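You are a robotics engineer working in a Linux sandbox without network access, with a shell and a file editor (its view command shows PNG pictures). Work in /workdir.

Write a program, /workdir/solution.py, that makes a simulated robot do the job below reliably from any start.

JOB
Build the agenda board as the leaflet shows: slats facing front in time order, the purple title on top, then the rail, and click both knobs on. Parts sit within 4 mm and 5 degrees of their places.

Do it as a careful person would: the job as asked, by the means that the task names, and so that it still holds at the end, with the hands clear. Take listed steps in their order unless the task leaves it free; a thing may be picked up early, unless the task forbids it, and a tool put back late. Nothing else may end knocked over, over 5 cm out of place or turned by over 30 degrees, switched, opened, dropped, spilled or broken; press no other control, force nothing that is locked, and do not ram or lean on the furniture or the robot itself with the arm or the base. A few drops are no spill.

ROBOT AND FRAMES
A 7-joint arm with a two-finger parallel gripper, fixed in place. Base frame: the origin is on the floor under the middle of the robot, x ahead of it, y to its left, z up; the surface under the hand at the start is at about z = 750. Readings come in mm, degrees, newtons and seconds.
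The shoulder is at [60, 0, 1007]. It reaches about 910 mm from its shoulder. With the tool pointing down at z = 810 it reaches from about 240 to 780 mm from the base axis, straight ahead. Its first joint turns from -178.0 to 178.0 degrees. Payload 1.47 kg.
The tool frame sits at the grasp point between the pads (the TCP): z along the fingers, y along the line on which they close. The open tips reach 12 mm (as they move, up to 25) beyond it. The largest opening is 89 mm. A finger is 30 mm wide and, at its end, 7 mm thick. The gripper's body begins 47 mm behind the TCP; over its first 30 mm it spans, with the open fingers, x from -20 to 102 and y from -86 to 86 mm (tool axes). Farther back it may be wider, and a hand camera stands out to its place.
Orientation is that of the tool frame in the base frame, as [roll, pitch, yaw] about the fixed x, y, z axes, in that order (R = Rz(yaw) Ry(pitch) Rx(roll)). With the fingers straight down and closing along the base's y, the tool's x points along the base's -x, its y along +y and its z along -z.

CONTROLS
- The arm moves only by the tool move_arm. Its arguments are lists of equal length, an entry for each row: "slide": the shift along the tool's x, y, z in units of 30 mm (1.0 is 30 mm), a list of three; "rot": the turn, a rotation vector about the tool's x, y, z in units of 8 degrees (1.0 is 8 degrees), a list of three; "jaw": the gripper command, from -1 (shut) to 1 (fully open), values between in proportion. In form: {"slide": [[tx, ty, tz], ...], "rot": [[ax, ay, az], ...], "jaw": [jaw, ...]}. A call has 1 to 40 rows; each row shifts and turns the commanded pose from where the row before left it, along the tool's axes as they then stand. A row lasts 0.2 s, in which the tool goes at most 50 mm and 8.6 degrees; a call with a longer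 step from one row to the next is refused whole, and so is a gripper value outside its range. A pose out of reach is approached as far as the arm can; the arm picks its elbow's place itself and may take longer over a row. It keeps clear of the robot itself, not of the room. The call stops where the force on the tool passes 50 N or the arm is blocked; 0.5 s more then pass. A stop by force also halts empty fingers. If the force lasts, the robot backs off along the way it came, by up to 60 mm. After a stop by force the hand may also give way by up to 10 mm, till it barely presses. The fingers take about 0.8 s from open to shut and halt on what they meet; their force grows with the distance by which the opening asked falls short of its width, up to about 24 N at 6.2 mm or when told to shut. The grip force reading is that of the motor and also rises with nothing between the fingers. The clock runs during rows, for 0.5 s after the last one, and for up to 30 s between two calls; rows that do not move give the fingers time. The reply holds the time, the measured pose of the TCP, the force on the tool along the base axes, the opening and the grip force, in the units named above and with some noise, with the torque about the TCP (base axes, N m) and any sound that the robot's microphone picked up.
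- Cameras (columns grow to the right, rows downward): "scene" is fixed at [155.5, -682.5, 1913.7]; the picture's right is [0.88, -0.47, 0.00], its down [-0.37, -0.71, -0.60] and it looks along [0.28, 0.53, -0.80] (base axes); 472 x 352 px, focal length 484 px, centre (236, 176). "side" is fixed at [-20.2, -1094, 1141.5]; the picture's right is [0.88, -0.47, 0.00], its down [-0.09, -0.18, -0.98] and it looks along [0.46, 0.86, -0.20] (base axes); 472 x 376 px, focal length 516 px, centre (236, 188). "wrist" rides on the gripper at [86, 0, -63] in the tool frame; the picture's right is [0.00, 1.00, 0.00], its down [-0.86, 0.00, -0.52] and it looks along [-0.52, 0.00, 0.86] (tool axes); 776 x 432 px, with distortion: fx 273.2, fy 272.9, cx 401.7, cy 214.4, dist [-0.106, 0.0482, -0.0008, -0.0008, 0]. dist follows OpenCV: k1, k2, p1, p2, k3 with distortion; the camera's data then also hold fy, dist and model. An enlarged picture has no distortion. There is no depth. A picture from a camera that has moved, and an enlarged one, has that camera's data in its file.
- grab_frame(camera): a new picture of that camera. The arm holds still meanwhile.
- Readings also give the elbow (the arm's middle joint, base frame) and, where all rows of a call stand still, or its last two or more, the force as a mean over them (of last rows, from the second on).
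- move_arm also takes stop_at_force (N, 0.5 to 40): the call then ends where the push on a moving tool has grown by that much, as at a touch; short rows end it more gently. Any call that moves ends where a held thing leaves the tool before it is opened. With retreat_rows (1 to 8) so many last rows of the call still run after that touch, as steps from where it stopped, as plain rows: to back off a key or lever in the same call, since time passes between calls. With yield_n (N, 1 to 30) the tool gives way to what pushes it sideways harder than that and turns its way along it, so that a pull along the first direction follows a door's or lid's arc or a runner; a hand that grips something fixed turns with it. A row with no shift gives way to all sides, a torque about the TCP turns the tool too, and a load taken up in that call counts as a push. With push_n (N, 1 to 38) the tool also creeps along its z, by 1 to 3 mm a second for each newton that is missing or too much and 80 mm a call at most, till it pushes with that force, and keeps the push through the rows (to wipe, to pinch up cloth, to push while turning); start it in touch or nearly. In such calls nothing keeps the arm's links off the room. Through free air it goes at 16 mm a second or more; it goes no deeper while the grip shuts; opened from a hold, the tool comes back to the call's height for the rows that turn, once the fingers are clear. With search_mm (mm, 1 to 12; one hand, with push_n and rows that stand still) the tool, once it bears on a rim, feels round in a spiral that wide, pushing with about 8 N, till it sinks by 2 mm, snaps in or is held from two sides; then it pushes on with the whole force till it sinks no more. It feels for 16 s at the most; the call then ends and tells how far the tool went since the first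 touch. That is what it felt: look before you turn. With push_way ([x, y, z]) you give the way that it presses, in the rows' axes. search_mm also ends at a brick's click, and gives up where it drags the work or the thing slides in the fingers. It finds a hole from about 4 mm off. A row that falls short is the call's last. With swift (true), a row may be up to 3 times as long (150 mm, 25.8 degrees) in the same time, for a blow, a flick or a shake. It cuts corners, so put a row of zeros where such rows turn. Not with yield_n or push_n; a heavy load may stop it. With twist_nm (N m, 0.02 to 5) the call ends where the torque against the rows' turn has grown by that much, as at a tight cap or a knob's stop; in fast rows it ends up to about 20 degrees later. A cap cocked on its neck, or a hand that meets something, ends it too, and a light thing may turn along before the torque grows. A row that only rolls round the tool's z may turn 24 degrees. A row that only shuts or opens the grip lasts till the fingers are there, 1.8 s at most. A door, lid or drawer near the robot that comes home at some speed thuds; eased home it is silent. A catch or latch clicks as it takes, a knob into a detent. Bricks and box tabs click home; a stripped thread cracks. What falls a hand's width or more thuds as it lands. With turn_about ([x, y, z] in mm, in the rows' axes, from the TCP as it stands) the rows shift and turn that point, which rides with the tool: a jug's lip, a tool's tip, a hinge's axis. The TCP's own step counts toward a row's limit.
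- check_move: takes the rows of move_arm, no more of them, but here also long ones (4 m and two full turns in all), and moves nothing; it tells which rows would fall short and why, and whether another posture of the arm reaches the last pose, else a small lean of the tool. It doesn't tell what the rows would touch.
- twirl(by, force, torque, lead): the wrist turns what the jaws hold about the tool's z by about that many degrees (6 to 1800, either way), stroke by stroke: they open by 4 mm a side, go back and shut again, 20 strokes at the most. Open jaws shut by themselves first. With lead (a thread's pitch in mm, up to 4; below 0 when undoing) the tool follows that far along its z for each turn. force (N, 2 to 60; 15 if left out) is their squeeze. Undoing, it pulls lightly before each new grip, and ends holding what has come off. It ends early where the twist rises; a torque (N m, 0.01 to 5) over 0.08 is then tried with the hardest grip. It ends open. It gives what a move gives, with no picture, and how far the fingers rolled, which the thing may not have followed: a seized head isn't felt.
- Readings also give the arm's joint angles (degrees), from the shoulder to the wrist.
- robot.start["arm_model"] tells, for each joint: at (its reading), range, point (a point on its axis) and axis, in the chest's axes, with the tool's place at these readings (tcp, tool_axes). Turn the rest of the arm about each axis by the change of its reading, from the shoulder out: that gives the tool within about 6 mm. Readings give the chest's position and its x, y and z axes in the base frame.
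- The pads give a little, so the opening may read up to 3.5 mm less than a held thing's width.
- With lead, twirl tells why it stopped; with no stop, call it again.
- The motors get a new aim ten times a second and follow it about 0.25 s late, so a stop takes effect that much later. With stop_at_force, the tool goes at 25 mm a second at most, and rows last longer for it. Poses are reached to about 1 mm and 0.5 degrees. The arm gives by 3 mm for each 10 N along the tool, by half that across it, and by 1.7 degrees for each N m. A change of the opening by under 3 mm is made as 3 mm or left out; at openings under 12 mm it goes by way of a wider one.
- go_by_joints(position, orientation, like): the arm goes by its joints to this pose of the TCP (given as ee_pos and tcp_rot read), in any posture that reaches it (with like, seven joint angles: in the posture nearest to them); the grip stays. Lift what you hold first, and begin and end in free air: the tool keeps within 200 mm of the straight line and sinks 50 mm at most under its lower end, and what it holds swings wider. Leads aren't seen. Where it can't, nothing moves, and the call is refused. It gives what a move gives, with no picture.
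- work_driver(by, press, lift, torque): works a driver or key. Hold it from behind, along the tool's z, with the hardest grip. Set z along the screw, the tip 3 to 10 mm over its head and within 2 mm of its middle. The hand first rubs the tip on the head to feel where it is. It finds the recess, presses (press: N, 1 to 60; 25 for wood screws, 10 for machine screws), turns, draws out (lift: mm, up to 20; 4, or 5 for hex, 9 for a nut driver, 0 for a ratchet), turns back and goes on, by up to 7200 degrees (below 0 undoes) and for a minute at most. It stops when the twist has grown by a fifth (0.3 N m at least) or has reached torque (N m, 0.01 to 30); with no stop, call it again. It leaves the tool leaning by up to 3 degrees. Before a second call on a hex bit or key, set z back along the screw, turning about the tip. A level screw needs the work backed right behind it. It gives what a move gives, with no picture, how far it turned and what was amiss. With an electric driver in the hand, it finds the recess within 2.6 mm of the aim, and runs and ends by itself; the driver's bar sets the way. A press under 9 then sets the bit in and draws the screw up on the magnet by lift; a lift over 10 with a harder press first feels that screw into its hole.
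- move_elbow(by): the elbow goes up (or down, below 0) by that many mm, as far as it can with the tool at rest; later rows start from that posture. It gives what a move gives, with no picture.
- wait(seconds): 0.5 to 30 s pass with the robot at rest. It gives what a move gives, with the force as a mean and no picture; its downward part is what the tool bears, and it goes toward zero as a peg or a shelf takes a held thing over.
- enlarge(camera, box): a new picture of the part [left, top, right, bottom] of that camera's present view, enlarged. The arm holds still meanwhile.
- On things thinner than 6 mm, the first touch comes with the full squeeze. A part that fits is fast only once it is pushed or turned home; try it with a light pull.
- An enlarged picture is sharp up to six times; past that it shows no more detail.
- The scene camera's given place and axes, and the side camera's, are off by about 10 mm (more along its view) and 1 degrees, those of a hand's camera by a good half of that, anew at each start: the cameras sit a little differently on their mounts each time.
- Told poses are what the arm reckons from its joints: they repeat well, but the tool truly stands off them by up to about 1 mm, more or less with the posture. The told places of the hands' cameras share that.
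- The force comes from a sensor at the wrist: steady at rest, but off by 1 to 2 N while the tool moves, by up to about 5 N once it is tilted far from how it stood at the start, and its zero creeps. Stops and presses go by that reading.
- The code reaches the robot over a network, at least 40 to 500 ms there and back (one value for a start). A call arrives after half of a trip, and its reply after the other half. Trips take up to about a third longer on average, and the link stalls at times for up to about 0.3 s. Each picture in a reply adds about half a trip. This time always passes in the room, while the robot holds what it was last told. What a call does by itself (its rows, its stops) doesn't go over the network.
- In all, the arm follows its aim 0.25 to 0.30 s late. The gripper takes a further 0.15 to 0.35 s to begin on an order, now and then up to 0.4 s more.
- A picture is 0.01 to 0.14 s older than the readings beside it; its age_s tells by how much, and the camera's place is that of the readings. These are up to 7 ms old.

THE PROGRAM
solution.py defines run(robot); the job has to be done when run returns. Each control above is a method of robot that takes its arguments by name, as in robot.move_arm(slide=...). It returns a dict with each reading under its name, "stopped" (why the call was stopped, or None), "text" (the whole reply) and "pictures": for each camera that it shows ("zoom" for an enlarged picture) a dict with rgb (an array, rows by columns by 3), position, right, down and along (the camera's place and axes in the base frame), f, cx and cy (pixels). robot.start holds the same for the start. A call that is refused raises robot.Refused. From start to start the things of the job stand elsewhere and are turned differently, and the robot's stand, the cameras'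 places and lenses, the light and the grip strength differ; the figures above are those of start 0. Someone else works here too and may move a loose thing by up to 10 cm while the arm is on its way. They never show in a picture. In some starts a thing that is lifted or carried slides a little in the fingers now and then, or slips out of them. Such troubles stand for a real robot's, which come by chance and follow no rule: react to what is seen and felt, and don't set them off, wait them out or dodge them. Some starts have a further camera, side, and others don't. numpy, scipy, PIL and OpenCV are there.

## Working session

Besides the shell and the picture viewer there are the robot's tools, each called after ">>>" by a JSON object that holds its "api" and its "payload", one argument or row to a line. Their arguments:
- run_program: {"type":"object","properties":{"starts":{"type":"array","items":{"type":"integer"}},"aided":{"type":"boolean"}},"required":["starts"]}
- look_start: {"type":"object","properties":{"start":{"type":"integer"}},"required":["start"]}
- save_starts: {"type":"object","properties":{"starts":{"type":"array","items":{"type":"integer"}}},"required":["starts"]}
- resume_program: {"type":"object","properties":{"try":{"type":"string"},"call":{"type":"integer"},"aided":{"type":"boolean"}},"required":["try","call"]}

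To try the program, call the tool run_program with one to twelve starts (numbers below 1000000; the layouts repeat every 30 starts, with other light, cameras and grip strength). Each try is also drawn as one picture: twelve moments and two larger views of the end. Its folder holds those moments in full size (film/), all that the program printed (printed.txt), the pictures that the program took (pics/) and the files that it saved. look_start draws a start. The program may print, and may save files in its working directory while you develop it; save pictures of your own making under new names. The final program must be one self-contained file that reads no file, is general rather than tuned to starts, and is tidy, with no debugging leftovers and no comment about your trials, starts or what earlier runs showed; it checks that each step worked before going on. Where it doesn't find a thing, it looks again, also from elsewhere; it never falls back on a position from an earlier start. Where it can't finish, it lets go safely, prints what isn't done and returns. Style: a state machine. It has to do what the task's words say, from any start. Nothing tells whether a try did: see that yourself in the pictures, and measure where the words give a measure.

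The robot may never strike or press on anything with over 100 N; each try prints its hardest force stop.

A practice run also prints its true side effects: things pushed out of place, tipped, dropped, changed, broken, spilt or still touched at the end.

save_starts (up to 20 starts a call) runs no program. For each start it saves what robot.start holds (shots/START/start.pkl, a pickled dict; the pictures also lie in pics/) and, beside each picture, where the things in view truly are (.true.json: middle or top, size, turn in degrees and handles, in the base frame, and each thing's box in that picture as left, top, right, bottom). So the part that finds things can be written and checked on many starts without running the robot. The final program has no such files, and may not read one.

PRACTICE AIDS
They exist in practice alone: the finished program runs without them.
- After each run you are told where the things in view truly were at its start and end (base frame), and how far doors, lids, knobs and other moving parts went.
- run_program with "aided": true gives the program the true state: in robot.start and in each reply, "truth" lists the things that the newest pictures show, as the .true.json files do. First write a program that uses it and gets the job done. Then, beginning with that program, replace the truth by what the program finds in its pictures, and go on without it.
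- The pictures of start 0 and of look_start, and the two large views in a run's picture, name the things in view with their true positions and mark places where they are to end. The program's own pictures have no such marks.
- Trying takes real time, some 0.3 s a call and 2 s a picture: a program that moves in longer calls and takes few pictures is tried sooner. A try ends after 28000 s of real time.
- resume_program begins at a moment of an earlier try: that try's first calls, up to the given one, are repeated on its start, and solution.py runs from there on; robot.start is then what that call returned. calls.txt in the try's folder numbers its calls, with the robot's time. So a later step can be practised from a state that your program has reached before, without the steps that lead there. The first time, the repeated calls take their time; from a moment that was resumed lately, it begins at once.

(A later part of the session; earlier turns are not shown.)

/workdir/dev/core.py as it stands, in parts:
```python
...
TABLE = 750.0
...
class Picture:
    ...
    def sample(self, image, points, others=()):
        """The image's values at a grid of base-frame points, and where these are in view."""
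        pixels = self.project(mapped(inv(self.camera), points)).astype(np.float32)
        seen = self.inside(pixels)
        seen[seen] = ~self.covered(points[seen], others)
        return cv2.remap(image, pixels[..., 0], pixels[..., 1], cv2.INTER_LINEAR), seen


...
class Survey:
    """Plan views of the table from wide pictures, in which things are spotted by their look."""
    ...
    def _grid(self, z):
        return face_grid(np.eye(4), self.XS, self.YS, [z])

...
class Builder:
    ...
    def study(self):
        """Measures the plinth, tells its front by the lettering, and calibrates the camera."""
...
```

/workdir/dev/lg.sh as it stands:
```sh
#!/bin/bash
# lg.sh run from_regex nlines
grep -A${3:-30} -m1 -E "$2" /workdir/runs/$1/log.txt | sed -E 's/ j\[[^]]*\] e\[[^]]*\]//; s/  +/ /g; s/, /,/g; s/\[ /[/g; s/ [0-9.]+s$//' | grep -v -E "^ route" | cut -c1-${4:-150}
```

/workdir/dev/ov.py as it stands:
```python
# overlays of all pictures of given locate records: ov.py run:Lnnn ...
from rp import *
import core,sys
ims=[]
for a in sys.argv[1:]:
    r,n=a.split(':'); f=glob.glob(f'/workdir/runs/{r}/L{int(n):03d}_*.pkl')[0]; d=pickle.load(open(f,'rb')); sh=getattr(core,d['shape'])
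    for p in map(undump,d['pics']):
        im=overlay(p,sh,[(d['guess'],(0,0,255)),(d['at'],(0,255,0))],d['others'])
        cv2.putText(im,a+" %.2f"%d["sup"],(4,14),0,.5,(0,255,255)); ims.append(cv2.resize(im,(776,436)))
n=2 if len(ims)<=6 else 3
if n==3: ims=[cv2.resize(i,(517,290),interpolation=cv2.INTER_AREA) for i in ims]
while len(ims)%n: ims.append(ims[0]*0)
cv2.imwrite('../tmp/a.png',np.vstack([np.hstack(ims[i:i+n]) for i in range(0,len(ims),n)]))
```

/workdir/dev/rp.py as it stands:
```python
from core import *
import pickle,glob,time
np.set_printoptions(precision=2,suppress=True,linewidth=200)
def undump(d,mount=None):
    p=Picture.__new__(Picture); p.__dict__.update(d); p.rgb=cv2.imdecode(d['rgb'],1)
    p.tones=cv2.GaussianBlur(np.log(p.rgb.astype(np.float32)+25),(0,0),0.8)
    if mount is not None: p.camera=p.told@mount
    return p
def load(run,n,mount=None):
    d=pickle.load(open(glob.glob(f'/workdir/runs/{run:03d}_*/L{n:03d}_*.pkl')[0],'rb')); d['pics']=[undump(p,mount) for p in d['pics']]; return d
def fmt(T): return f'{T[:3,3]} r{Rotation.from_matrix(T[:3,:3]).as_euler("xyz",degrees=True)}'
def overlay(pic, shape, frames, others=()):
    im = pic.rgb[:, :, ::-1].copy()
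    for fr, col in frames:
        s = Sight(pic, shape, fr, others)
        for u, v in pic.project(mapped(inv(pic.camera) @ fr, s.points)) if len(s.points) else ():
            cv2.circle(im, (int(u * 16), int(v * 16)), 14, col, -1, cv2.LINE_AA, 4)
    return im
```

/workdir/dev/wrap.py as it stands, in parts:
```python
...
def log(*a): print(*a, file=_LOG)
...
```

>>> {"api": "run_program", "payload": {
  "starts": [31,33,40,46,50,52,53,54,55,56,57,58],
  "aided": true
}}

```text
start 31: the program ran to its end; ended at 508 s after 302 calls; force stops 0; side effects: none; picture: runs/015_start31/film.png
truly, at the start (base frame, mm): agenda plinth middle [528.0, 186.0, 768.0], turned 175.0 degrees; grooved post middle [723.0, -6.0, 864.0], turned -123.0 degrees; grooved post middle [690.0, -56.0, 864.0], turned 57.0 degrees; blue slat middle [534.0, 413.0, 768.0], turned -58.0 degrees; teal slat middle [620.0, 467.0, 768.0], turned -58.0 degrees; green slat middle [477.0, 377.0, 768.0], turned -58.0 degrees; yellow slat middle [563.0, 431.0, 768.0], turned -58.0 degrees; orange slat middle [448.0, 359.0, 768.0], turned -58.0 degrees; red slat middle [592.0, 449.0, 768.0], turned -58.0 degrees; purple slat middle [505.0, 395.0, 768.0], turned -58.0 degrees; top rail middle [495.0, -158.0, 768.0], turned -108.0 degrees; black knob middle [593.0, -48.0, 763.0], turned 88.0 degrees; black knob middle [777.0, -173.0, 763.0], turned 104.0 degrees; slat rack middle [534.0, 413.0, 757.0], turned -58.0 degrees
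truly, at the end (base frame, mm): agenda plinth middle [528.0, 186.0, 768.0], turned 175.0 degrees; grooved post middle [634.0, 177.0, 866.0], turned 175.0 degrees; grooved post middle [423.0, 194.0, 866.0], turned -5.0 degrees; blue slat middle [529.0, 185.0, 798.0], turned 175.0 degrees; teal slat middle [529.0, 186.0, 822.0], turned 175.0 degrees; green slat middle [529.0, 186.0, 846.0], turned 175.0 degrees; yellow slat middle [529.0, 186.0, 870.0], turned 175.0 degrees; orange slat middle [529.0, 185.0, 894.0], turned 175.0 degrees; red slat middle [529.0, 185.0, 918.0], turned 175.0 degrees; purple slat middle [528.0, 185.0, 942.0], turned 175.0 degrees; top rail middle [527.0, 185.0, 959.0], turned -5.0 degrees; black knob middle [638.0, 176.0, 976.0], turned 83.0 degrees; black knob middle [419.0, 195.0, 976.0], turned 114.0 degrees; slat rack middle [537.0, 415.0, 757.0], turned -58.0 degrees
FIND: the knob was not found
The agenda board is built.

start 33: the program ran to its end; ended at 586 s after 310 calls; force stops 0; side effects: none; picture: runs/015_start33/film.png
truly, at the start (base frame, mm): agenda plinth middle [555.0, 265.0, 768.0], turned -22.0 degrees; grooved post middle [687.0, 45.0, 864.0], turned -94.0 degrees; grooved post middle [683.0, -15.0, 864.0], turned 86.0 degrees; blue slat middle [496.0, 510.0, 768.0], turned -104.0 degrees; teal slat middle [595.0, 486.0, 768.0], turned -104.0 degrees; green slat middle [430.0, 526.0, 768.0], turned -104.0 degrees; yellow slat middle [529.0, 502.0, 768.0], turned -104.0 degrees; orange slat middle [397.0, 534.0, 768.0], turned -104.0 degrees; red slat middle [562.0, 494.0, 768.0], turned -104.0 degrees; purple slat middle [463.0, 518.0, 768.0], turned -104.0 degrees; top rail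 middle [534.0, -62.0, 768.0], turned -115.0 degrees; black knob middle [705.0, -117.0, 763.0], turned -83.0 degrees; black knob middle [786.0, -171.0, 763.0], turned 67.0 degrees; rail rest middle [534.0, -62.0, 757.0], turned -115.0 degrees; red plug middle [598.0, -285.0, 756.0], turned -90.0 degrees; post block middle [685.0, 15.0, 768.0], turned -94.0 degrees
truly, at the end (base frame, mm): agenda plinth middle [555.0, 265.0, 768.0], turned -22.0 degrees; grooved post middle [653.0, 225.0, 866.0], turned 158.0 degrees; grooved post middle [456.0, 305.0, 866.0], turned -22.0 degrees; blue slat middle [555.0, 266.0, 798.0], turned -22.0 degrees; teal slat middle [554.0, 266.0, 822.0], turned -22.0 degrees; green slat middle [554.0, 266.0, 846.0], turned -22.0 degrees; yellow slat middle [555.0, 265.0, 870.0], turned -22.0 degrees; orange slat middle [555.0, 265.0, 894.0], turned -22.0 degrees; red slat middle [555.0, 266.0, 918.0], turned -22.0 degrees; purple slat middle [555.0, 266.0, 942.0], turned -22.0 degrees; top rail middle [555.0, 266.0, 959.0], turned 158.0 degrees; black knob middle [657.0, 224.0, 976.0], turned -86.0 degrees; black knob middle [453.0, 307.0, 976.0], turned 60.0 degrees; slat rack middle [495.0, 510.0, 757.0], turned -104.0 degrees; rail rest middle [534.0, -62.0, 757.0], turned -115.0 degrees; post block middle [685.0, 15.0, 768.0], turned -94.0 degrees
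PICK: the knob is no longer there
FIND: the knob was not found
The agenda board is built.

start 40: the program ran to its end; ended at 573 s after 330 calls; force stops 0; side effects: none; picture: runs/015_start40/film.png
truly, at the start (base frame, mm): agenda plinth middle [567.0, 172.0, 768.0], turned 3.0 degrees; grooved post middle [778.0, -57.0, 864.0], turned -114.0 degrees; grooved post middle [753.0, -112.0, 864.0], turned 66.0 degrees; blue slat middle [571.0, 355.0, 768.0], turned -91.0 degrees; teal slat middle [673.0, 353.0, 768.0], turned -91.0 degrees; green slat middle [503.0, 356.0, 768.0], turned -91.0 degrees; yellow slat middle [605.0, 354.0, 768.0], turned -91.0 degrees; orange slat middle [469.0, 356.0, 768.0], turned -91.0 degrees; red slat middle [639.0, 354.0, 768.0], turned -91.0 degrees; purple slat middle [537.0, 355.0, 768.0], turned -91.0 degrees; top rail middle [559.0, -197.0, 768.0], turned -86.0 degrees; black knob middle [725.0, -220.0, 763.0], turned 114.0 degrees; black knob middle [642.0, -304.0, 763.0], turned 113.0 degrees; slat rack middle [571.0, 355.0, 757.0], turned -91.0 degrees
truly, at the end (base frame, mm): agenda plinth middle [567.0, 172.0, 768.0], turned 3.0 degrees; grooved post middle [461.0, 167.0, 866.0], turned 3.0 degrees; grooved post middle [673.0, 176.0, 866.0], turned -178.0 degrees; blue slat middle [568.0, 172.0, 798.0], turned 3.0 degrees; teal slat middle [568.0, 172.0, 822.0], turned 3.0 degrees; green slat middle [568.0, 172.0, 846.0], turned 3.0 degrees; yellow slat middle [568.0, 172.0, 870.0], turned 2.0 degrees; orange slat middle [567.0, 172.0, 894.0], turned 2.0 degrees; red slat middle [567.0, 171.0, 918.0], turned 2.0 degrees; purple slat middle [567.0, 171.0, 942.0], turned 2.0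 degrees; top rail middle [566.0, 172.0, 959.0], turned 2.0 degrees; black knob middle [677.0, 177.0, 976.0], turned 132.0 degrees; black knob middle [457.0, 166.0, 976.0], turned 160.0 degrees; rail rest middle [559.0, -197.0, 757.0], turned -86.0 degrees; slat rack middle [572.0, 355.0, 757.0], turned -91.0 degrees
INSERT: the post stopped short of its place
The agenda board is built.

start 46: the program ran to its end; ended at 513 s after 297 calls; force stops 0; side effects: none; picture: runs/015_start46/film.png
truly, at the start (base frame, mm): agenda plinth middle [481.0, -1.0, 768.0], turned 4.0 degrees; grooved post middle [709.0, -272.0, 864.0], turned -129.0 degrees; grooved post middle [671.0, -319.0, 864.0], turned 51.0 degrees; blue slat middle [608.0, 244.0, 768.0], turned -103.0 degrees; teal slat middle [707.0, 220.0, 768.0], turned -103.0 degrees; green slat middle [542.0, 259.0, 768.0], turned -103.0 degrees; yellow slat middle [641.0, 236.0, 768.0], turned -103.0 degrees; orange slat middle [508.0, 267.0, 768.0], turned -103.0 degrees; red slat middle [674.0, 228.0, 768.0], turned -103.0 degrees; purple slat middle [575.0, 251.0, 768.0], turned -103.0 degrees; top rail middle [407.0, -289.0, 768.0], turned -119.0 degrees; black knob middle [657.0, -425.0, 763.0], turned -45.0 degrees; black knob middle [557.0, -431.0, 763.0], turned 103.0 degrees; rail rest middle [407.0, -289.0, 757.0], turned -119.0 degrees; post block middle [690.0, -295.0, 768.0], turned -129.0 degrees
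truly, at the end (base frame, mm): agenda plinth middle [481.0, -1.0, 768.0], turned 4.0 degrees; grooved post middle [375.0, -8.0, 866.0], turned 4.0 degrees; grooved post middle [586.0, 7.0, 866.0], turned -176.0 degrees; blue slat middle [481.0, 0.0, 798.0], turned 4.0 degrees; teal slat middle [481.0, 0.0, 822.0], turned 4.0 degrees; green slat middle [481.0, -1.0, 846.0], turned 4.0 degrees; yellow slat middle [482.0, 0.0, 870.0], turned 4.0 degrees; orange slat middle [482.0, 0.0, 894.0], turned 4.0 degrees; red slat middle [482.0, 0.0, 918.0], turned 4.0 degrees; purple slat middle [482.0, 0.0, 942.0], turned 4.0 degrees; top rail middle [480.0, 0.0, 959.0], turned 4.0 degrees; black knob middle [371.0, -9.0, 976.0], turned -11.0 degrees; black knob middle [590.0, 7.0, 976.0], turned 153.0 degrees; rail rest middle [407.0, -289.0, 757.0], turned -119.0 degrees
The agenda board is built.

start 50: the program ran to its end; ended at 196 s after 105 calls; force stops 0; side effects: none; picture: runs/015_start50/film.png
truly, at the start (base frame, mm): agenda plinth middle [619.0, 56.0, 768.0], turned 1.0 degrees; grooved post middle [691.0, -66.0, 864.0], turned -87.0 degrees; grooved post middle [695.0, -126.0, 864.0], turned 93.0 degrees; blue slat middle [642.0, 276.0, 768.0], turned -109.0 degrees; teal slat middle [738.0, 242.0, 768.0], turned -109.0 degrees; green slat middle [578.0, 298.0, 768.0], turned -109.0 degrees; yellow slat middle [674.0, 264.0, 768.0], turned -109.0 degrees; orange slat middle [545.0, 309.0, 768.0], turned -109.0 degrees; red slat middle [706.0, 253.0, 768.0], turned -109.0 degrees; purple slat middle [610.0, 287.0, 768.0], turned -109.0 degrees; top rail middle [545.0, -191.0, 768.0], turned -96.0 degrees; black knob middle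 [765.0, -96.0, 763.0], turned 53.0 degrees; black knob middle [732.0, -248.0, 763.0], turned 62.0 degrees; slat rack middle [642.0, 276.0, 757.0], turned -109.0 degrees
truly, at the end (base frame, mm): agenda plinth middle [619.0, 56.0, 768.0], turned 1.0 degrees; grooved post middle [513.0, 55.0, 866.0], turned 1.0 degrees; grooved post middle [725.0, 57.0, 866.0], turned -179.0 degrees; blue slat middle [620.0, 56.0, 798.0], turned 1.0 degrees; teal slat middle [738.0, 242.0, 768.0], turned -109.0 degrees; green slat middle [578.0, 298.0, 768.0], turned -109.0 degrees; yellow slat middle [674.0, 264.0, 768.0], turned -109.0 degrees; orange slat middle [545.0, 309.0, 768.0], turned -109.0 degrees; red slat middle [706.0, 253.0, 768.0], turned -109.0 degrees; purple slat middle [610.0, 287.0, 768.0], turned -109.0 degrees; top rail middle [545.0, -191.0, 768.0], turned -96.0 degrees; black knob middle [765.0, -96.0, 763.0], turned 53.0 degrees; black knob middle [732.0, -248.0, 763.0], turned 62.0 degrees; slat rack middle [642.0, 276.0, 757.0], turned -109.0 degrees; agenda board leaflet middle [903.0, 323.0, 883.0], turned -88.0 degrees; post block middle [693.0, -96.0, 768.0], turned -87.0 degrees
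SET_DOWN: there is no free spot on the table
SET_DOWN: there is no free spot on the table
SET_DOWN: there is no free spot on the table
SET_DOWN: there is no free spot on the table
SET_DOWN: there is no free spot on the table
SET_DOWN: there is no free spot on the table
SET_DOWN: there is no free spot on the table
SET_DOWN: there is no free spot on the table
SET_DOWN: there is no free spot on the table
SET_DOWN: there is no free spot on the table
Not done: teal, green, yellow, orange, red, purple, rail, knob, knob

start 52: the program ran to its end; ended at 551 s after 286 calls; force stops 0; side effects: none; picture: runs/015_start52/film.png
truly, at the start (base frame, mm): agenda plinth middle [519.0, 154.0, 768.0], turned -8.0 degrees; grooved post middle [730.0, -67.0, 864.0], turned -54.0 degrees; grooved post middle [765.0, -116.0, 864.0], turned 126.0 degrees; blue slat middle [509.0, 392.0, 768.0], turned -126.0 degrees; teal slat middle [592.0, 332.0, 768.0], turned -126.0 degrees; green slat middle [454.0, 432.0, 768.0], turned -126.0 degrees; yellow slat middle [537.0, 372.0, 768.0], turned -126.0 degrees; orange slat middle [426.0, 452.0, 768.0], turned -126.0 degrees; red slat middle [564.0, 352.0, 768.0], turned -126.0 degrees; purple slat middle [481.0, 412.0, 768.0], turned -126.0 degrees; top rail middle [557.0, -78.0, 768.0], turned -91.0 degrees; black knob middle [617.0, -205.0, 763.0], turned 88.0 degrees; black knob middle [662.0, -216.0, 763.0], turned -179.0 degrees; slat rack middle [509.0, 392.0, 757.0], turned -126.0 degrees
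truly, at the end (base frame, mm): agenda plinth middle [519.0, 154.0, 768.0], turned -8.0 degrees; grooved post middle [414.0, 169.0, 866.0], turned -8.0 degrees; grooved post middle [624.0, 139.0, 866.0], turned 172.0 degrees; blue slat middle [519.0, 154.0, 798.0], turned -8.0 degrees; teal slat middle [520.0, 154.0, 822.0], turned -8.0 degrees; green slat middle [519.0, 154.0, 846.0], turned -8.0 degrees; yellow slat middle [519.0, 154.0, 870.0], turned -8.0 degrees; orange slat middle [520.0, 154.0, 894.0], turned -8.0 degrees; red slat middle [519.0, 154.0, 918.0], turned -8.0 degrees; purple slat middle [520.0, 154.0, 942.0], turned -8.0 degrees; top rail middle [519.0, 155.0, 959.0], turned -8.0 degrees; black knob middle [628.0, 138.0, 976.0], turned 94.0 degrees; black knob middle [409.0, 170.0, 976.0], turned -172.0 degrees; rail rest middle [557.0, -78.0, 757.0], turned -91.0 degrees; slat rack middle [508.0, 393.0, 757.0], turned -126.0 degrees
The agenda board is built.

start 53: the program ran to its end; ended at 550 s after 303 calls; force stops 0; side effects: none; picture: runs/015_start53/film.png
truly, at the start (base frame, mm): agenda plinth middle [545.0, 135.0, 768.0], turned 147.0 degrees; grooved post middle [653.0, -46.0, 864.0], turned -121.0 degrees; grooved post middle [622.0, -98.0, 864.0], turned 59.0 degrees; blue slat middle [521.0, 437.0, 768.0], turned -93.0 degrees; teal slat middle [623.0, 432.0, 768.0], turned -93.0 degrees; green slat middle [454.0, 441.0, 768.0], turned -93.0 degrees; yellow slat middle [555.0, 436.0, 768.0], turned -93.0 degrees; orange slat middle [420.0, 442.0, 768.0], turned -93.0 degrees; red slat middle [589.0, 434.0, 768.0], turned -93.0 degrees; purple slat middle [488.0, 439.0, 768.0], turned -93.0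 degrees; top rail middle [510.0, -189.0, 768.0], turned -84.0 degrees; black knob middle [621.0, -215.0, 763.0], turned 104.0 degrees; black knob middle [580.0, -266.0, 763.0], turned 171.0 degrees; slat rack middle [521.0, 437.0, 757.0], turned -93.0 degrees
truly, at the end (base frame, mm): agenda plinth middle [545.0, 135.0, 768.0], turned 147.0 degrees; grooved post middle [634.0, 77.0, 866.0], turned 147.0 degrees; grooved post middle [457.0, 193.0, 866.0], turned -33.0 degrees; blue slat middle [546.0, 134.0, 798.0], turned 147.0 degrees; teal slat middle [546.0, 135.0, 822.0], turned 147.0 degrees; green slat middle [545.0, 135.0, 846.0], turned 147.0 degrees; yellow slat middle [545.0, 135.0, 870.0], turned 146.0 degrees; orange slat middle [546.0, 135.0, 894.0], turned 147.0 degrees; red slat middle [546.0, 135.0, 918.0], turned 146.0 degrees; purple slat middle [546.0, 135.0, 942.0], turned 146.0 degrees; top rail middle [545.0, 135.0, 959.0], turned -34.0 degrees; black knob middle [453.0, 195.0, 976.0], turned 88.0 degrees; black knob middle [637.0, 75.0, 976.0], turned 153.0 degrees; slat rack middle [526.0, 437.0, 757.0], turned -93.0 degrees
PICK: the knob is no longer there
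FIND: the knob was not found
INSERT: the knob stopped short of its place
The agenda board is built.

start 54: the program ran to its end; ended at 641 s after 369 calls; force stops 0; side effects: none; picture: runs/015_start54/film.png
truly, at the start (base frame, mm): agenda plinth middle [443.0, 36.0, 768.0], turned -108.0 degrees; grooved post middle [621.0, -41.0, 864.0], turned -61.0 degrees; grooved post middle [651.0, -94.0, 864.0], turned 119.0 degrees; blue slat middle [482.0, 328.0, 768.0], turned -94.0 degrees; teal slat middle [584.0, 321.0, 768.0], turned -94.0 degrees; green slat middle [414.0, 333.0, 768.0], turned -94.0 degrees; yellow slat middle [516.0, 326.0, 768.0], turned -94.0 degrees; orange slat middle [380.0, 336.0, 768.0], turned -94.0 degrees; red slat middle [550.0, 323.0, 768.0], turned -94.0 degrees; purple slat middle [448.0, 331.0, 768.0], turned -94.0 degrees; top rail middle [477.0, -298.0, 768.0], turned -77.0 degrees; black knob middle [610.0, -276.0, 763.0], turned 85.0 degrees; black knob middle [615.0, -326.0, 763.0], turned 119.0 degrees; post block middle [636.0, -68.0, 768.0], turned -61.0 degrees; rail rest middle [477.0, -298.0, 757.0], turned -77.0 degrees
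truly, at the end (base frame, mm): agenda plinth middle [443.0, 36.0, 768.0], turned -108.0 degrees; grooved post middle [410.0, -65.0, 866.0], turned 72.0 degrees; grooved post middle [474.0, 137.0, 866.0], turned -108.0 degrees; blue slat middle [443.0, 37.0, 798.0], turned -108.0 degrees; teal slat middle [443.0, 36.0, 822.0], turned -107.0 degrees; green slat middle [442.0, 35.0, 846.0], turned -108.0 degrees; yellow slat middle [442.0, 35.0, 870.0], turned -107.0 degrees; orange slat middle [442.0, 35.0, 894.0], turned -107.0 degrees; red slat middle [442.0, 35.0, 918.0], turned -107.0 degrees; purple slat middle [442.0, 35.0, 942.0], turned -107.0 degrees; top rail middle [442.0, 36.0, 959.0], turned 72.0 degrees; black knob middle [409.0, -69.0, 976.0], turned 157.0 degrees; black knob middle [476.0, 141.0, 976.0], turned -109.0 degrees; post block middle [636.0, -68.0, 768.0], turned -61.0 degrees; rail rest middle [477.0, -298.0, 757.0], turned -77.0 degrees
INSERT: the slat did not enter the grooves
INSERT: the slat did not enter the grooves
INSERT: the slat did not enter the grooves
SET_DOWN: there is no free spot on the table
INSERT: the slat did not enter the grooves
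INSERT: the slat did not enter the grooves
PICK: the knob is no longer there
PICK: the knob is no longer there
PICK: the knob is no longer there
PICK: the knob is no longer there
PICK: the knob is no longer there
PICK: the knob is no longer there
The agenda board is built.

start 55: the program ran to its end; ended at 553 s after 307 calls; force stops 0; side effects: none; picture: runs/015_start55/film.png
truly, at the start (base frame, mm): agenda plinth middle [476.0, 178.0, 768.0], turned 152.0 degrees; grooved post middle [674.0, -88.0, 864.0], turned -122.0 degrees; grooved post middle [642.0, -138.0, 864.0], turned 58.0 degrees; blue slat middle [592.0, 417.0, 768.0], turned -87.0 degrees; teal slat middle [694.0, 422.0, 768.0], turned -87.0 degrees; green slat middle [524.0, 414.0, 768.0], turned -87.0 degrees; yellow slat middle [626.0, 419.0, 768.0], turned -87.0 degrees; orange slat middle [490.0, 412.0, 768.0], turned -87.0 degrees; red slat middle [660.0, 421.0, 768.0], turned -87.0 degrees; purple slat middle [558.0, 416.0, 768.0], turned -87.0 degrees; top rail middle [489.0, -109.0, 768.0], turned -106.0 degrees; black knob middle [565.0, -161.0, 763.0], turned -90.0 degrees; black knob middle [605.0, -208.0, 763.0], turned 89.0 degrees; slat rack middle [592.0, 417.0, 757.0], turned -87.0 degrees
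truly, at the end (base frame, mm): agenda plinth middle [476.0, 178.0, 768.0], turned 152.0 degrees; grooved post middle [570.0, 128.0, 866.0], turned 152.0 degrees; grooved post middle [382.0, 228.0, 866.0], turned -28.0 degrees; blue slat middle [475.0, 179.0, 798.0], turned 152.0 degrees; teal slat middle [475.0, 178.0, 822.0], turned 152.0 degrees; green slat middle [476.0, 178.0, 846.0], turned 152.0 degrees; yellow slat middle [475.0, 178.0, 870.0], turned 152.0 degrees; orange slat middle [475.0, 178.0, 894.0], turned 152.0 degrees; red slat middle [475.0, 178.0, 918.0], turned 152.0 degrees; purple slat middle [475.0, 178.0, 942.0], turned 152.0 degrees; top rail middle [476.0, 178.0, 959.0], turned 152.0 degrees; black knob middle [378.0, 230.0, 976.0], turned -103.0 degrees; black knob middle [574.0, 126.0, 976.0], turned 32.0 degrees; slat rack middle [591.0, 417.0, 757.0], turned -87.0 degrees
INSERT: the knob stopped short of its place
The agenda board is built.

start 56: the program ran to its end; ended at 482 s after 283 calls; force stops 0; side effects: none; picture: runs/015_start56/film.png
truly, at the start (base frame, mm): agenda plinth middle [566.0, 76.0, 768.0], turned 151.0 degrees; grooved post middle [648.0, -136.0, 864.0], turned -113.0 degrees; grooved post middle [625.0, -191.0, 864.0], turned 67.0 degrees; blue slat middle [562.0, 329.0, 768.0], turned -79.0 degrees; teal slat middle [662.0, 349.0, 768.0], turned -79.0 degrees; green slat middle [495.0, 316.0, 768.0], turned -79.0 degrees; yellow slat middle [595.0, 336.0, 768.0], turned -79.0 degrees; orange slat middle [462.0, 309.0, 768.0], turned -79.0 degrees; red slat middle [629.0, 342.0, 768.0], turned -79.0 degrees; purple slat middle [529.0, 322.0, 768.0], turned -79.0 degrees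; top rail middle [419.0, -217.0, 768.0], turned -73.0 degrees; black knob middle [773.0, -251.0, 763.0], turned 106.0 degrees; black knob middle [561.0, -303.0, 763.0], turned 89.0 degrees; slat rack middle [562.0, 329.0, 757.0], turned -79.0 degrees
truly, at the end (base frame, mm): agenda plinth middle [566.0, 76.0, 768.0], turned 151.0 degrees; grooved post middle [658.0, 24.0, 866.0], turned 151.0 degrees; grooved post middle [473.0, 128.0, 866.0], turned -29.0 degrees; blue slat middle [566.0, 76.0, 798.0], turned 151.0 degrees; teal slat middle [566.0, 76.0, 822.0], turned 151.0 degrees; green slat middle [566.0, 77.0, 846.0], turned 151.0 degrees; yellow slat middle [565.0, 76.0, 870.0], turned 151.0 degrees; orange slat middle [566.0, 76.0, 894.0], turned 151.0 degrees; red slat middle [566.0, 76.0, 918.0], turned 151.0 degrees; purple slat middle [566.0, 76.0, 942.0], turned 151.0 degrees; top rail middle [565.0, 76.0, 959.0], turned -30.0 degrees; black knob middle [662.0, 22.0, 976.0], turned 91.0 degrees; black knob middle [469.0, 130.0, 976.0], turned 89.0 degrees; slat rack middle [563.0, 329.0, 757.0], turned -78.0 degrees
The agenda board is built.

start 57: the program ran to its end; ended at 467 s after 289 calls; force stops 0; side effects: none; picture: runs/015_start57/film.png
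truly, at the start (base frame, mm): agenda plinth middle [555.0, 60.0, 768.0], turned -8.0 degrees; grooved post middle [743.0, -77.0, 864.0], turned -56.0 degrees; grooved post middle [777.0, -127.0, 864.0], turned 124.0 degrees; blue slat middle [544.0, 285.0, 768.0], turned -66.0 degrees; teal slat middle [638.0, 325.0, 768.0], turned -66.0 degrees; green slat middle [482.0, 258.0, 768.0], turned -66.0 degrees; yellow slat middle [576.0, 298.0, 768.0], turned -66.0 degrees; orange slat middle [451.0, 244.0, 768.0], turned -66.0 degrees; red slat middle [607.0, 312.0, 768.0], turned -66.0 degrees; purple slat middle [513.0, 271.0, 768.0], turned -66.0 degrees; top rail middle [404.0, -160.0, 768.0], turned -69.0 degrees; black knob middle [589.0, -232.0, 763.0], turned 115.0 degrees; black knob middle [645.0, -232.0, 763.0], turned -170.0 degrees; slat rack middle [544.0, 285.0, 757.0], turned -66.0 degrees
truly, at the end (base frame, mm): agenda plinth middle [555.0, 60.0, 768.0], turned -8.0 degrees; grooved post middle [450.0, 75.0, 866.0], turned -8.0 degrees; grooved post middle [659.0, 45.0, 866.0], turned 172.0 degrees; blue slat middle [554.0, 60.0, 798.0], turned -8.0 degrees; teal slat middle [554.0, 60.0, 822.0], turned -8.0 degrees; green slat middle [555.0, 60.0, 846.0], turned -8.0 degrees; yellow slat middle [555.0, 60.0, 870.0], turned -8.0 degrees; orange slat middle [555.0, 60.0, 894.0], turned -8.0 degrees; red slat middle [555.0, 60.0, 918.0], turned -8.0 degrees; purple slat middle [555.0, 60.0, 942.0], turned -8.0 degrees; top rail middle [554.0, 60.0, 959.0], turned -9.0 degrees; black knob middle [446.0, 76.0, 976.0], turned 136.0 degrees; black knob middle [663.0, 44.0, 976.0], turned -164.0 degrees; rail rest middle [404.0, -160.0, 757.0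], turned -69.0 degrees; slat rack middle [545.0, 285.0, 757.0], turned -66.0 degrees
The agenda board is built.

start 58: the program ran to its end; ended at 549 s after 296 calls; force stops 0; side effects: none; picture: runs/015_start58/film.png
truly, at the start (base frame, mm): agenda plinth middle [577.0, -18.0, 768.0], turned -169.0 degrees; grooved post middle [798.0, -166.0, 864.0], turned -93.0 degrees; grooved post middle [795.0, -226.0, 864.0], turned 87.0 degrees; blue slat middle [643.0, 214.0, 768.0], turned -78.0 degrees; teal slat middle [743.0, 234.0, 768.0], turned -78.0 degrees; green slat middle [576.0, 200.0, 768.0], turned -78.0 degrees; yellow slat middle [676.0, 221.0, 768.0], turned -78.0 degrees; orange slat middle [543.0, 193.0, 768.0], turned -78.0 degrees; red slat middle [709.0, 227.0, 768.0], turned -78.0 degrees; purple slat middle [609.0, 207.0, 768.0], turned -78.0 degrees; top rail middle [502.0, -345.0, 768.0], turned -71.0 degrees; black knob middle [695.0, -432.0, 763.0], turned 57.0 degrees; black knob middle [620.0, -395.0, 763.0], turned -61.0 degrees; slat rack middle [643.0, 214.0, 757.0], turned -78.0 degrees
truly, at the end (base frame, mm): agenda plinth middle [577.0, -18.0, 768.0], turned -169.0 degrees; grooved post middle [681.0, 3.0, 866.0], turned -169.0 degrees; grooved post middle [473.0, -38.0, 866.0], turned 11.0 degrees; blue slat middle [577.0, -18.0, 798.0], turned -169.0 degrees; teal slat middle [577.0, -18.0, 822.0], turned -169.0 degrees; green slat middle [578.0, -18.0, 846.0], turned -169.0 degrees; yellow slat middle [577.0, -17.0, 870.0], turned -169.0 degrees; orange slat middle [578.0, -17.0, 894.0], turned -169.0 degrees; red slat middle [578.0, -17.0, 918.0], turned -169.0 degrees; purple slat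 middle [578.0, -17.0, 942.0], turned -169.0 degrees; top rail middle [576.0, -18.0, 959.0], turned 11.0 degrees; black knob middle [685.0, 4.0, 976.0], turned 98.0 degrees; black knob middle [469.0, -39.0, 976.0], turned -20.0 degrees; slat rack middle [642.0, 214.0, 757.0], turned -78.0 degrees
The agenda board is built.
```

```bash
cd /workdir/dev; python3 scan.py '015*' | cut -c1-900; python3 slips.py '015*' | cut -c1-300
```

```text
015_start31 elbow11 !!FIND the knob was not found
015_start33 elbow13 PICK knob:L073=0.00 | !!PICK the knob is no longer there | !!FIND the knob was not found | INSERT knob:L088=0.52
015_start40 elbow8 !!INSERT the post stopped short of its place | GAUGE post:L019=0.56 | GAUGE post:L020 d[-1,0,14] r[0,0,0] | PLAN teal hop | GAUGE teal:L033=0.22 | GAUGE teal:L034 d[0,-1,11] r[0,0,0] | PLAN teal hop
015_start46 elbow11 GAUGE rail:L066 d[1,0,6] r[0,2,0] | INSERT knob:L077 d[0,-1,4] r[0,0,0]
015_start50 elbow3 PLAN teal hop | !!SET_DOWN there is no free spot on the table | !!SET_DOWN there is no free spot on the table | !!SET_DOWN there is no free spot on the table | !!SET_DOWN there is no free spot on the table | !!SET_DOWN there is no free spot on the table | !!SET_DOWN there is no free spot on the table | !!SET_DOWN there is no free spot on the table | !!SET_DOWN there is no free spot on the table | !!SET_DOWN there is no free spot on the table | !!SET_DOWN there is no free spot on the table
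015_start52 elbow9 
015_start53 elbow4 GAUGE rail:L066 d[0,1,7] r[0,3,0] | PICK knob:L072=0.00 | !!PICK the knob is no longer there | INSERT knob:L079=0.57 | !!FIND the knob was not found | !!INSERT the knob stopped short of its place
015_start54 elbow13 INSERT post:L012 d[-3,0,7] r[0,6,0] | !!INSERT the slat did not enter the grooves | !!INSERT the slat did not enter the grooves | !!INSERT the slat did not enter the grooves | !!SET_DOWN there is no free spot on the table | !!INSERT the slat did not enter the grooves | !!INSERT the slat did not enter the grooves | !!PICK the knob is no longer there | !!PICK the knob is no longer there | !!PICK the knob is no longer there | !!PICK the knob is no longer there | !!PICK the knob is no longer there | !!PICK the knob is no longer there
015_start55 elbow12 !!INSERT the knob stopped short of its place
015_start56 elbow6 INSERT knob:L078 d[0,1,-4] r[0,0,0]
015_start57 elbow10 
015_start58 elbow14 
015_start31 12 
015_start33 12 
015_start40 14 slide teal/PICK#105 pick4 2.1s h34 [ -1.   1. -11.] tilt1 w4.8>5.1 | slide teal/PICK#119 pick5 0.0s h0 [  1.   0. -23.] tilt0 w4.8>4.8 | slide teal/PICK#137 pick6 2.1s h35 [  1.  -2. -33.] tilt0 w4.8>4.8
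015_start46 12 
015_start50 4 
015_start52 12 
015_start53 12 
015_start54 12 slide teal/RECOVER#130 pick4 14.1s h226 [-0.  0. -5.] tilt1 w4.8>4.8 | slide rail/CARRY#276 pick10 9.8s h219 [-2.  1. -4.] tilt4 w22.0>22.0
015_start55 12 
015_start56 12 slide rail/PICK#223 pick10 2.0s h32 [ -0.  -0. -43.] tilt0 w22.1>22.1 | slide rail/CARRY#226 pick10 5.2s h218 [-1. -2. 43.] tilt0 w22.1>22.1
015_start57 12 
015_start58 12 
```

```bash
cd /workdir/dev; cat > t14.py <<'EOF'
from rp import *
import sys
ims=[]
for r in sys.argv[1:]:
    ps=[undump(p) for p in pickle.load(open(f'/workdir/runs/{r}/survey1.pkl','rb'))]
    m=pickle.load(open(f'/workdir/runs/{r}/study.pkl','rb'))[0]
    for p in ps: p.camera=p.told@m
    s=Survey(ps)
    rgb=[p.sample(p.rgb,s._grid(TABLE)) for p in ps]
    for im,seen in rgb: ims.append((im*seen[...,None])[::-1,::-1,::-1])
    ims.append(np.dstack([np.uint8(s.bare[::-1,::-1])*255]*3))
cv2.imwrite('../tmp/a.png',np.vstack([np.hstack(ims[i:i+3]) for i in range(0,len(ims),3)]))
EOF
python3 t14.py 015_start50 015_start54 015_start31
```

```text
(no output)
```

View /workdir/tmp/a.png

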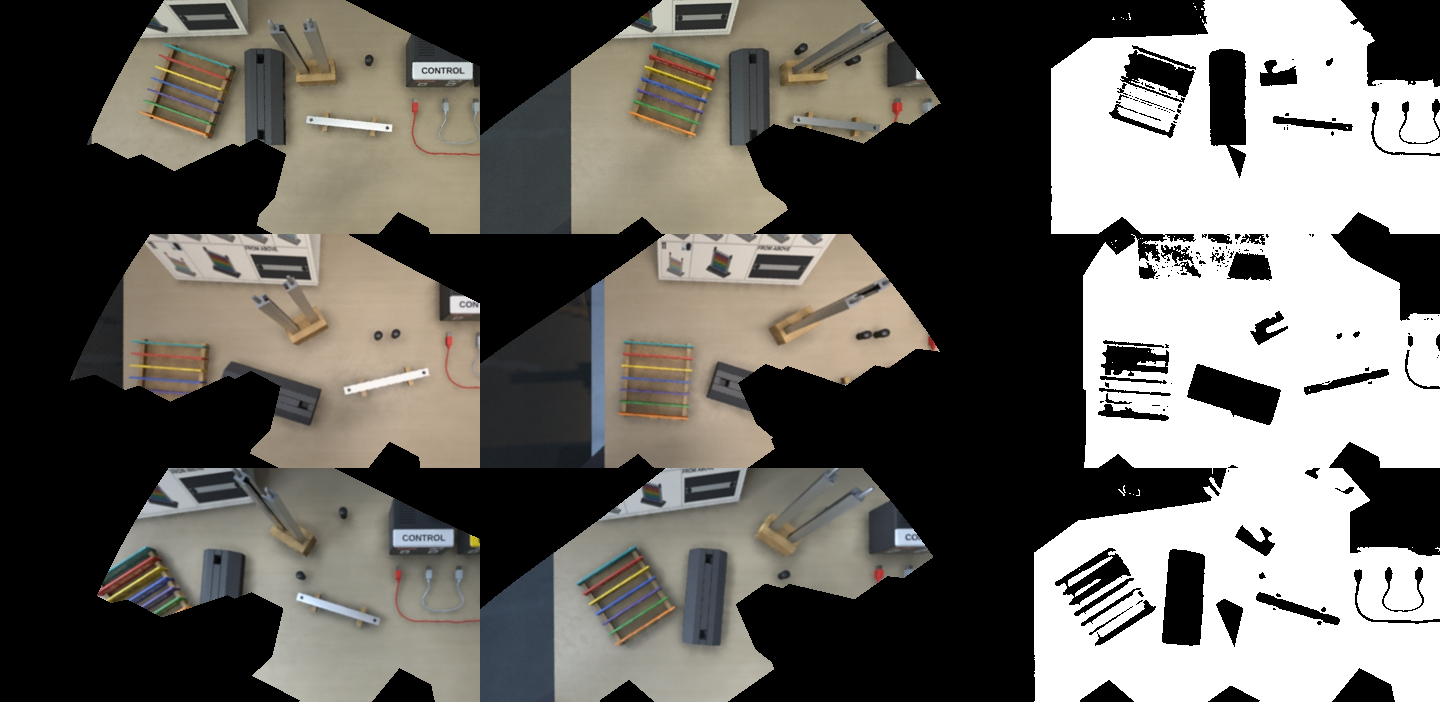

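```bash
cd /workdir/dev; ./lg.sh 015_start54 '== GAUGE teal' 42 170 | grep -v -E 'enlarge'; echo ......; grep -A14 -m1 '== FIND knob' ../runs/015_start54/log.txt | grep -E "L0|contrast|truth black"; grep -B4 "no longer" ../runs/015_start54/log.txt | grep -E "L[01]|contrast"
```

```text
== GAUGE teal call 122 real 248
 L040_SLAT sup 1.00 d [0.51 -0.32 0. ] r [0.21 -0. -0.13] at [582.77 322.83 790.31] r[-0.21 -0. -93.77]
== CARRY teal call 123 real 249
 #124 220.4 move6 [534.0,280.4,1042.2] [180.0,-20.1,86.0] F[0.3,-0.1,-0.1] w4.8 
 truth teal slat (533.0,271.0,1023.0) -94.0 0
 #125 222.6 move7 [444.2,43.5,1013.4] [179.6,-20.5,72.6] F[0.3,0.1,-0.3] w4.8 
 truth teal slat (441.0,34.0,991.0) -108.0 3
== INSERT teal call 125 real 254
 truth teal slat (442.0,34.0,991.0) -108.0 3
 L041_SLAT sup 0.97 d [-0.39 -0.03 0. ] r [0.11 -0. -0.08] at [441.87 36.09 982.11] r[0.01 0.32 -107.3 ]
 L042_POST sup 0.88 d [-0.78 2.01 0.64] r [-0. 0.01 0.08] at [474.13 139.14 758.32] r[-0.01 -0. -107.45]
 #127 224.9 move4 4 [444.2,45.5,997.1] [179.5,-16.5,72.6] F[0.4,-0.2,0.1] w4.8 
 truth teal slat (441.0,35.0,976.0) -108.0 2
 #128 226.0 move2 [444.2,45.5,995.9] [179.5,-16.5,72.6] F[0.0,-0.2,0.1] w4.8 
 truth teal slat (441.0,34.0,975.0) -108.0 1
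 #129 228.7 move14 3.5 [445.7,48.4,984.7] [179.3,-16.6,72.7] F[0.1,-0.4,-0.2] w4.8 stopped in row 10: the force on the tool changed by as much as was ask
 truth grooved post (410.0,-66.0,866.0) 72.0 0
 truth teal slat (443.0,38.0,963.0) -108.0 2
!! TROUBLE INSERT the slat did not enter the grooves
== RECOVER teal call 129 real 261
 #130 229.9 move2 [445.6,48.1,1013.8] [179.6,-17.2,72.6] F[0.5,-0.3,0.1] w4.8 
 truth teal slat (443.0,38.0,990.0) -108.0 1
== GAUGE teal call 130 real 262
 L043_SLAT sup 0.66 d [-0.04 0.15 0. ] r [0. 0. -0.09] at [443. 38.9 983.29] r[-0.07 -3.08 -107.18]
 L044_SLAT sup 0.66 d [0. 0.14 0.18] r [0. -0. -0.09] at [442.99 38.94 983.12] r[-0.07 -3.08 -107.18]
== CARRY teal call 131 real 263
 #132 231.3 move1 [444.6,44.5,1013.7] [179.2,-21.6,72.5] F[0.3,-0.3,0.0] w4.8 
 truth teal slat (442.0,36.0,989.0) -108.0 5
== INSERT teal call 132 real 265
 L045_SLAT sup 0.94 d [-0.12 -1.13 0. ] r [0.07 0. -0.04] at [442.09 37.36 982.69] r[0.12 1.14 -107.36]
 L046_POST sup 0.95 d [-0.92 1.96 0.95] r [-0.05 -0.09 0.36] at [474.35 138.92 758.63] r[0.1 -0.02 -107.17]
 #134 233.4 move4 4 [443.9,46.2,996.3] [179.2,-17.8,72.5] F[0.3,-0.3,-0.1] w4.8 
 truth teal slat (441.0,36.0,972.0) -108.0 1
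 #135 234.5 move2 [444.0,44.7,995.1] [179.2,-17.8,72.5] F[0.3,-0.2,-0.2] w4.8 
 truth teal slat (441.0,34.0,971.0) -108.0 1
 #136 236.0 move14 3.5 [444.8,44.3,992.3] [179.0,-17.3,72.5] F[0.3,-0.1,0.4] w4.8 stopped in row 4: the force on the tool changed by as much as was aske
 truth teal slat (442.0,34.0,968.0) -108.0 1
......
  L091_KNOB sup 0.74 d [ 1.34 -4.54 -0.07] r [0.01 0.01 0.  ] at [ 617.33 -326.54  749.93] r[0.01 0.01 0.  ] 0.2s
  contrast 0.99
  L092_KNOB sup 0.82 d [-0.38 -0.8   0.34] r [-0.02 -0.01 -0.  ] at [ 616.45 -326.62  750.27] r[ -0.02   0.   -60.  ] 0.3s
  contrast 0.46
  L100_KNOB sup 0.84 d [-0.46  0.76  0.25] r [ 0.02 -0.02 -0.  ] at [ 611.55 -274.76  750.2 ] r[ 0.02 -0.01 -0.  ] 0.3s
  contrast 0.18
  L102_KNOB sup 0.83 d [-0.4   0.43  0.81] r [ 0.   -0.07  0.  ] at [ 611.85 -274.78  750.71] r[ 0.01 -0.05 -0.  ] 0.3s
  contrast 0.16
  L104_KNOB sup 0.84 d [-0.7  0.1  0.5] r [-0.  0.  0.] at [ 611.54 -274.82  750.32] r[0.02 0.04 0.  ] 0.3s
  contrast 0.22
  L106_KNOB sup 0.86 d [-0.52  0.94  0.38] r [ 0.   -0.05  0.  ] at [ 611.7  -274.35  750.14] r[ 0.03  0.01 -0.  ] 0.3s
  contrast 0.23
  L108_KNOB sup 0.84 d [ 0.45 -0.29  0.65] r [ 0.01  0.01 -0.  ] at [ 611.27 -274.81  750.42] r[0.04 0.08 0.  ] 0.3s
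  contrast 0.24
  L110_KNOB sup 0.82 d [0.08 0.7  0.7 ] r [-0.02 -0.08 -0.  ] at [ 611.92 -274.67  750.41] r[ 0.02  0.01 -0.  ] 0.3s
  contrast 0.24
```

```bash
cd /workdir/dev; for s in 53 55; do grep -B14 -A14 "knob stopped short" ../runs/015_start$s/log.txt | sed -E 's/ j\[[^]]*\] e\[[^]]*\]//; s/  +/ /g; s/, /,/g; s/\[ /[/g; s/ [0-9.]+s$//' | grep -v -E "route|enlarge|truth [a-z]* slat" | cut -c1-125; echo; done; grep -h -A4 "== GAUGE rail" ../runs/015_start{46,53}/log.txt | grep -E "L0|==" | cut -c1-110
python3 - <<'EOF'
import glob,re,numpy as np
o=[]
for f in glob.glob('/workdir/runs/01[45]_*/log.txt'):
    st=''
    for l in open(f):
        if l.startswith('=='): st=l.split()[1:3]
        m=re.match(r'  L\d+_POST sup ([\d.]+) d \[(.*?)\] r \[(.*?)\] at \[(.*?)\] r\[(.*?)\]',l)
        if m and st[0]=='INSERT' and st[1] not in('post','knob','rail'):
            d=np.array(m[2].split(),float); y=np.radians(float(m[5].split()[2])); o.append((-(d[0]*np.cos(y)+d[1]*np.sin(y)),-d[0]*np.sin(y)+d[1]*np.cos(y)))
o=np.array(o); print(len(o),np.percentile(o,[0,2,10,50,90,98,100],axis=0).T.round(1))
EOF
```

```text
== INSERT knob call 286 real 544
 L088_KNOB sup 0.83 d [0.68 0.16 0. ] r [-0. -0. -0.] at [430.39 210.24 982.53] r[0.26 -0.07 -33.29]
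 L089_POST sup 0.71 d [1.08 -2.56 -0.01] r [0. -0. 0.] at [458.11 190.47 757.51] r[-0. -0. -33.29]
 #288 528.0 move9 4 [455.8,193.4,1009.1] [-179.8,-20.0,-33.3] F[0.8,-0.6,0.7] w24.8 
 truth black knob (456.0,193.0,991.0) 88.0 0
 #289 529.4 move4 5 [456.4,193.7,1005.2] [-179.7,-20.1,-33.4] F[0.8,-0.5,1.2] w24.8 stopped in row 3: the force on the tool c
 truth black knob (457.0,194.0,987.0) 88.0 0
 #290 530.8 move3 9 [457.3,193.6,1005.4] [-179.8,-20.4,-33.4] F[0.9,-0.2,1.4] w24.8 stopped in row 3: the force on the tool c
 truth top rail (545.0,135.0,959.0) -34.0 0
 truth black knob (457.0,193.0,987.0) 88.0 0
 truth black knob (637.0,74.0,976.0) 153.0 0
!! TROUBLE INSERT the knob stopped short of its place
== RECOVER knob call 290 real 552
 #291 531.7 move1 [455.6,193.4,1014.3] [179.7,-20.0,-33.2] F[0.8,-0.4,0.8] w24.8 
 truth black knob (456.0,193.0,996.0) 88.0 0
 truth black knob (637.0,75.0,976.0) 153.0 0
== GAUGE knob call 291 real 553
 L090_KNOB sup 0.81 d [0.85 -0.32 -0. ] r [0.03 -0. 0. ] at [454.94 192.61 983.36] r[0.09 -0.01 -33.3 ]
== CARRY knob call 292 real 554
 #293 533.4 move2 [431.1,210.9,1064.0] [179.6,-20.0,-33.2] F[0.9,-0.5,0.7] w24.8 
 truth black knob (431.0,211.0,1046.0) 88.0 0
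 #294 534.6 move2 [431.6,211.3,1014.4] [179.7,-20.0,-33.2] F[0.7,-0.5,1.1] w24.8 
 truth black knob (431.0,211.0,996.0) 88.0 0
== INSERT knob call 294 real 556

 L075_KNOB sup 0.87 d [-0.76 -0.44 0. ] r [0. -0. 0.] at [546.03 141.21 982.4 ] r[-0.04 -0.11 -28. ]
 L076_POST sup 0.61 d [0.16 0.75 -0.01] r [-0. -0. 0.] at [568.47 130.21 757.46] r[0. -0. 152.01]
 #263 485.0 move8 4 [572.2,127.8,1009.0] [-180.0,-20.0,-28.0] F[0.0,0.4,0.0] w24.9 
 truth black knob (572.0,128.0,991.0) 32.0 0
 #264 487.0 move2 [572.1,129.2,1007.6] [-179.9,-19.5,-28.0] F[0.2,0.4,0.0] w24.9 
 truth black knob (572.0,129.0,990.0) 32.0 1
 #265 488.1 move2 [572.1,129.0,1007.5] [-179.9,-19.5,-28.0] F[0.2,0.3,0.0] w24.9 
 #266 489.5 move4 5 [573.6,128.5,1005.2] [-179.5,-19.8,-28.1] F[0.1,0.4,0.5] w24.9 stopped in row 4: the force on the tool ch
 truth black knob (574.0,129.0,987.0) 32.0 0
 #267 490.9 move3 9 [573.3,129.6,1005.2] [-179.4,-19.9,-28.1] F[0.1,0.4,0.5] w24.9 stopped in row 3: the force on the tool ch
 truth black knob (573.0,130.0,987.0) 32.0 1
!! TROUBLE INSERT the knob stopped short of its place
== RECOVER knob call 267 real 525
 #268 491.8 move1 [572.2,129.1,1013.0] [-179.9,-19.9,-27.9] F[-0.2,0.4,-0.3] w24.9 
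 truth black knob (572.0,129.0,995.0) 32.0 0
== GAUGE knob call 268 real 526
 L077_KNOB sup 0.82 d [-1.04 -0.19 0. ] r [-0.01 -0. 0. ] at [571.08 129.64 982.08] r[-0.14 -0.18 -27.95]
== CARRY knob call 269 real 528
 #270 493.4 move2 [572.4,128.8,1062.8] [-179.9,-19.8,-27.9] F[0.3,0.8,-0.1] w24.9 
 truth black knob (572.0,129.0,1045.0) 32.0 0
 #271 494.7 move2 [547.6,140.6,1014.4] [-179.5,-19.6,-28.1] F[0.2,0.4,-0.2] w24.9 
 truth black knob (548.0,141.0,996.0) 32.0 1
== INSERT knob call 271 real 530

== GAUGE rail call 233 real 433
  L065_RAIL sup 0.71 d [ 0.91 -0.11  0.63] r [ 0.01 -0.27 -0.15] at [ 406.27 -289.31  795.39] r[   0.1     0.3
  L066_RAIL sup 0.77 d [ 0.86 -0.36  6.  ] r [-0.01  2.42  0.2 ] at [ 406.23 -290.24  788.65] r[   0.09   -2.3
== GAUGE rail call 221 real 437
  L065_RAIL sup 0.69 d [-0.01  1.    0.9 ] r [-0.01 -0.13  0.17] at [ 508.52 -188.64  795.27] r[  0.18   0.07 
149 [[-1.2 -1.2 -0.6 -0.   0.9  1.7  4. ]
 [-1.5 -1.3 -0.8  0.2  0.9  1.2  1.3]]
```

```bash
cd /workdir/dev; python3 ov.py 015_start53:89 015_start55:76 015_start53:79 015_start33:88
```

```text
(no output)
```

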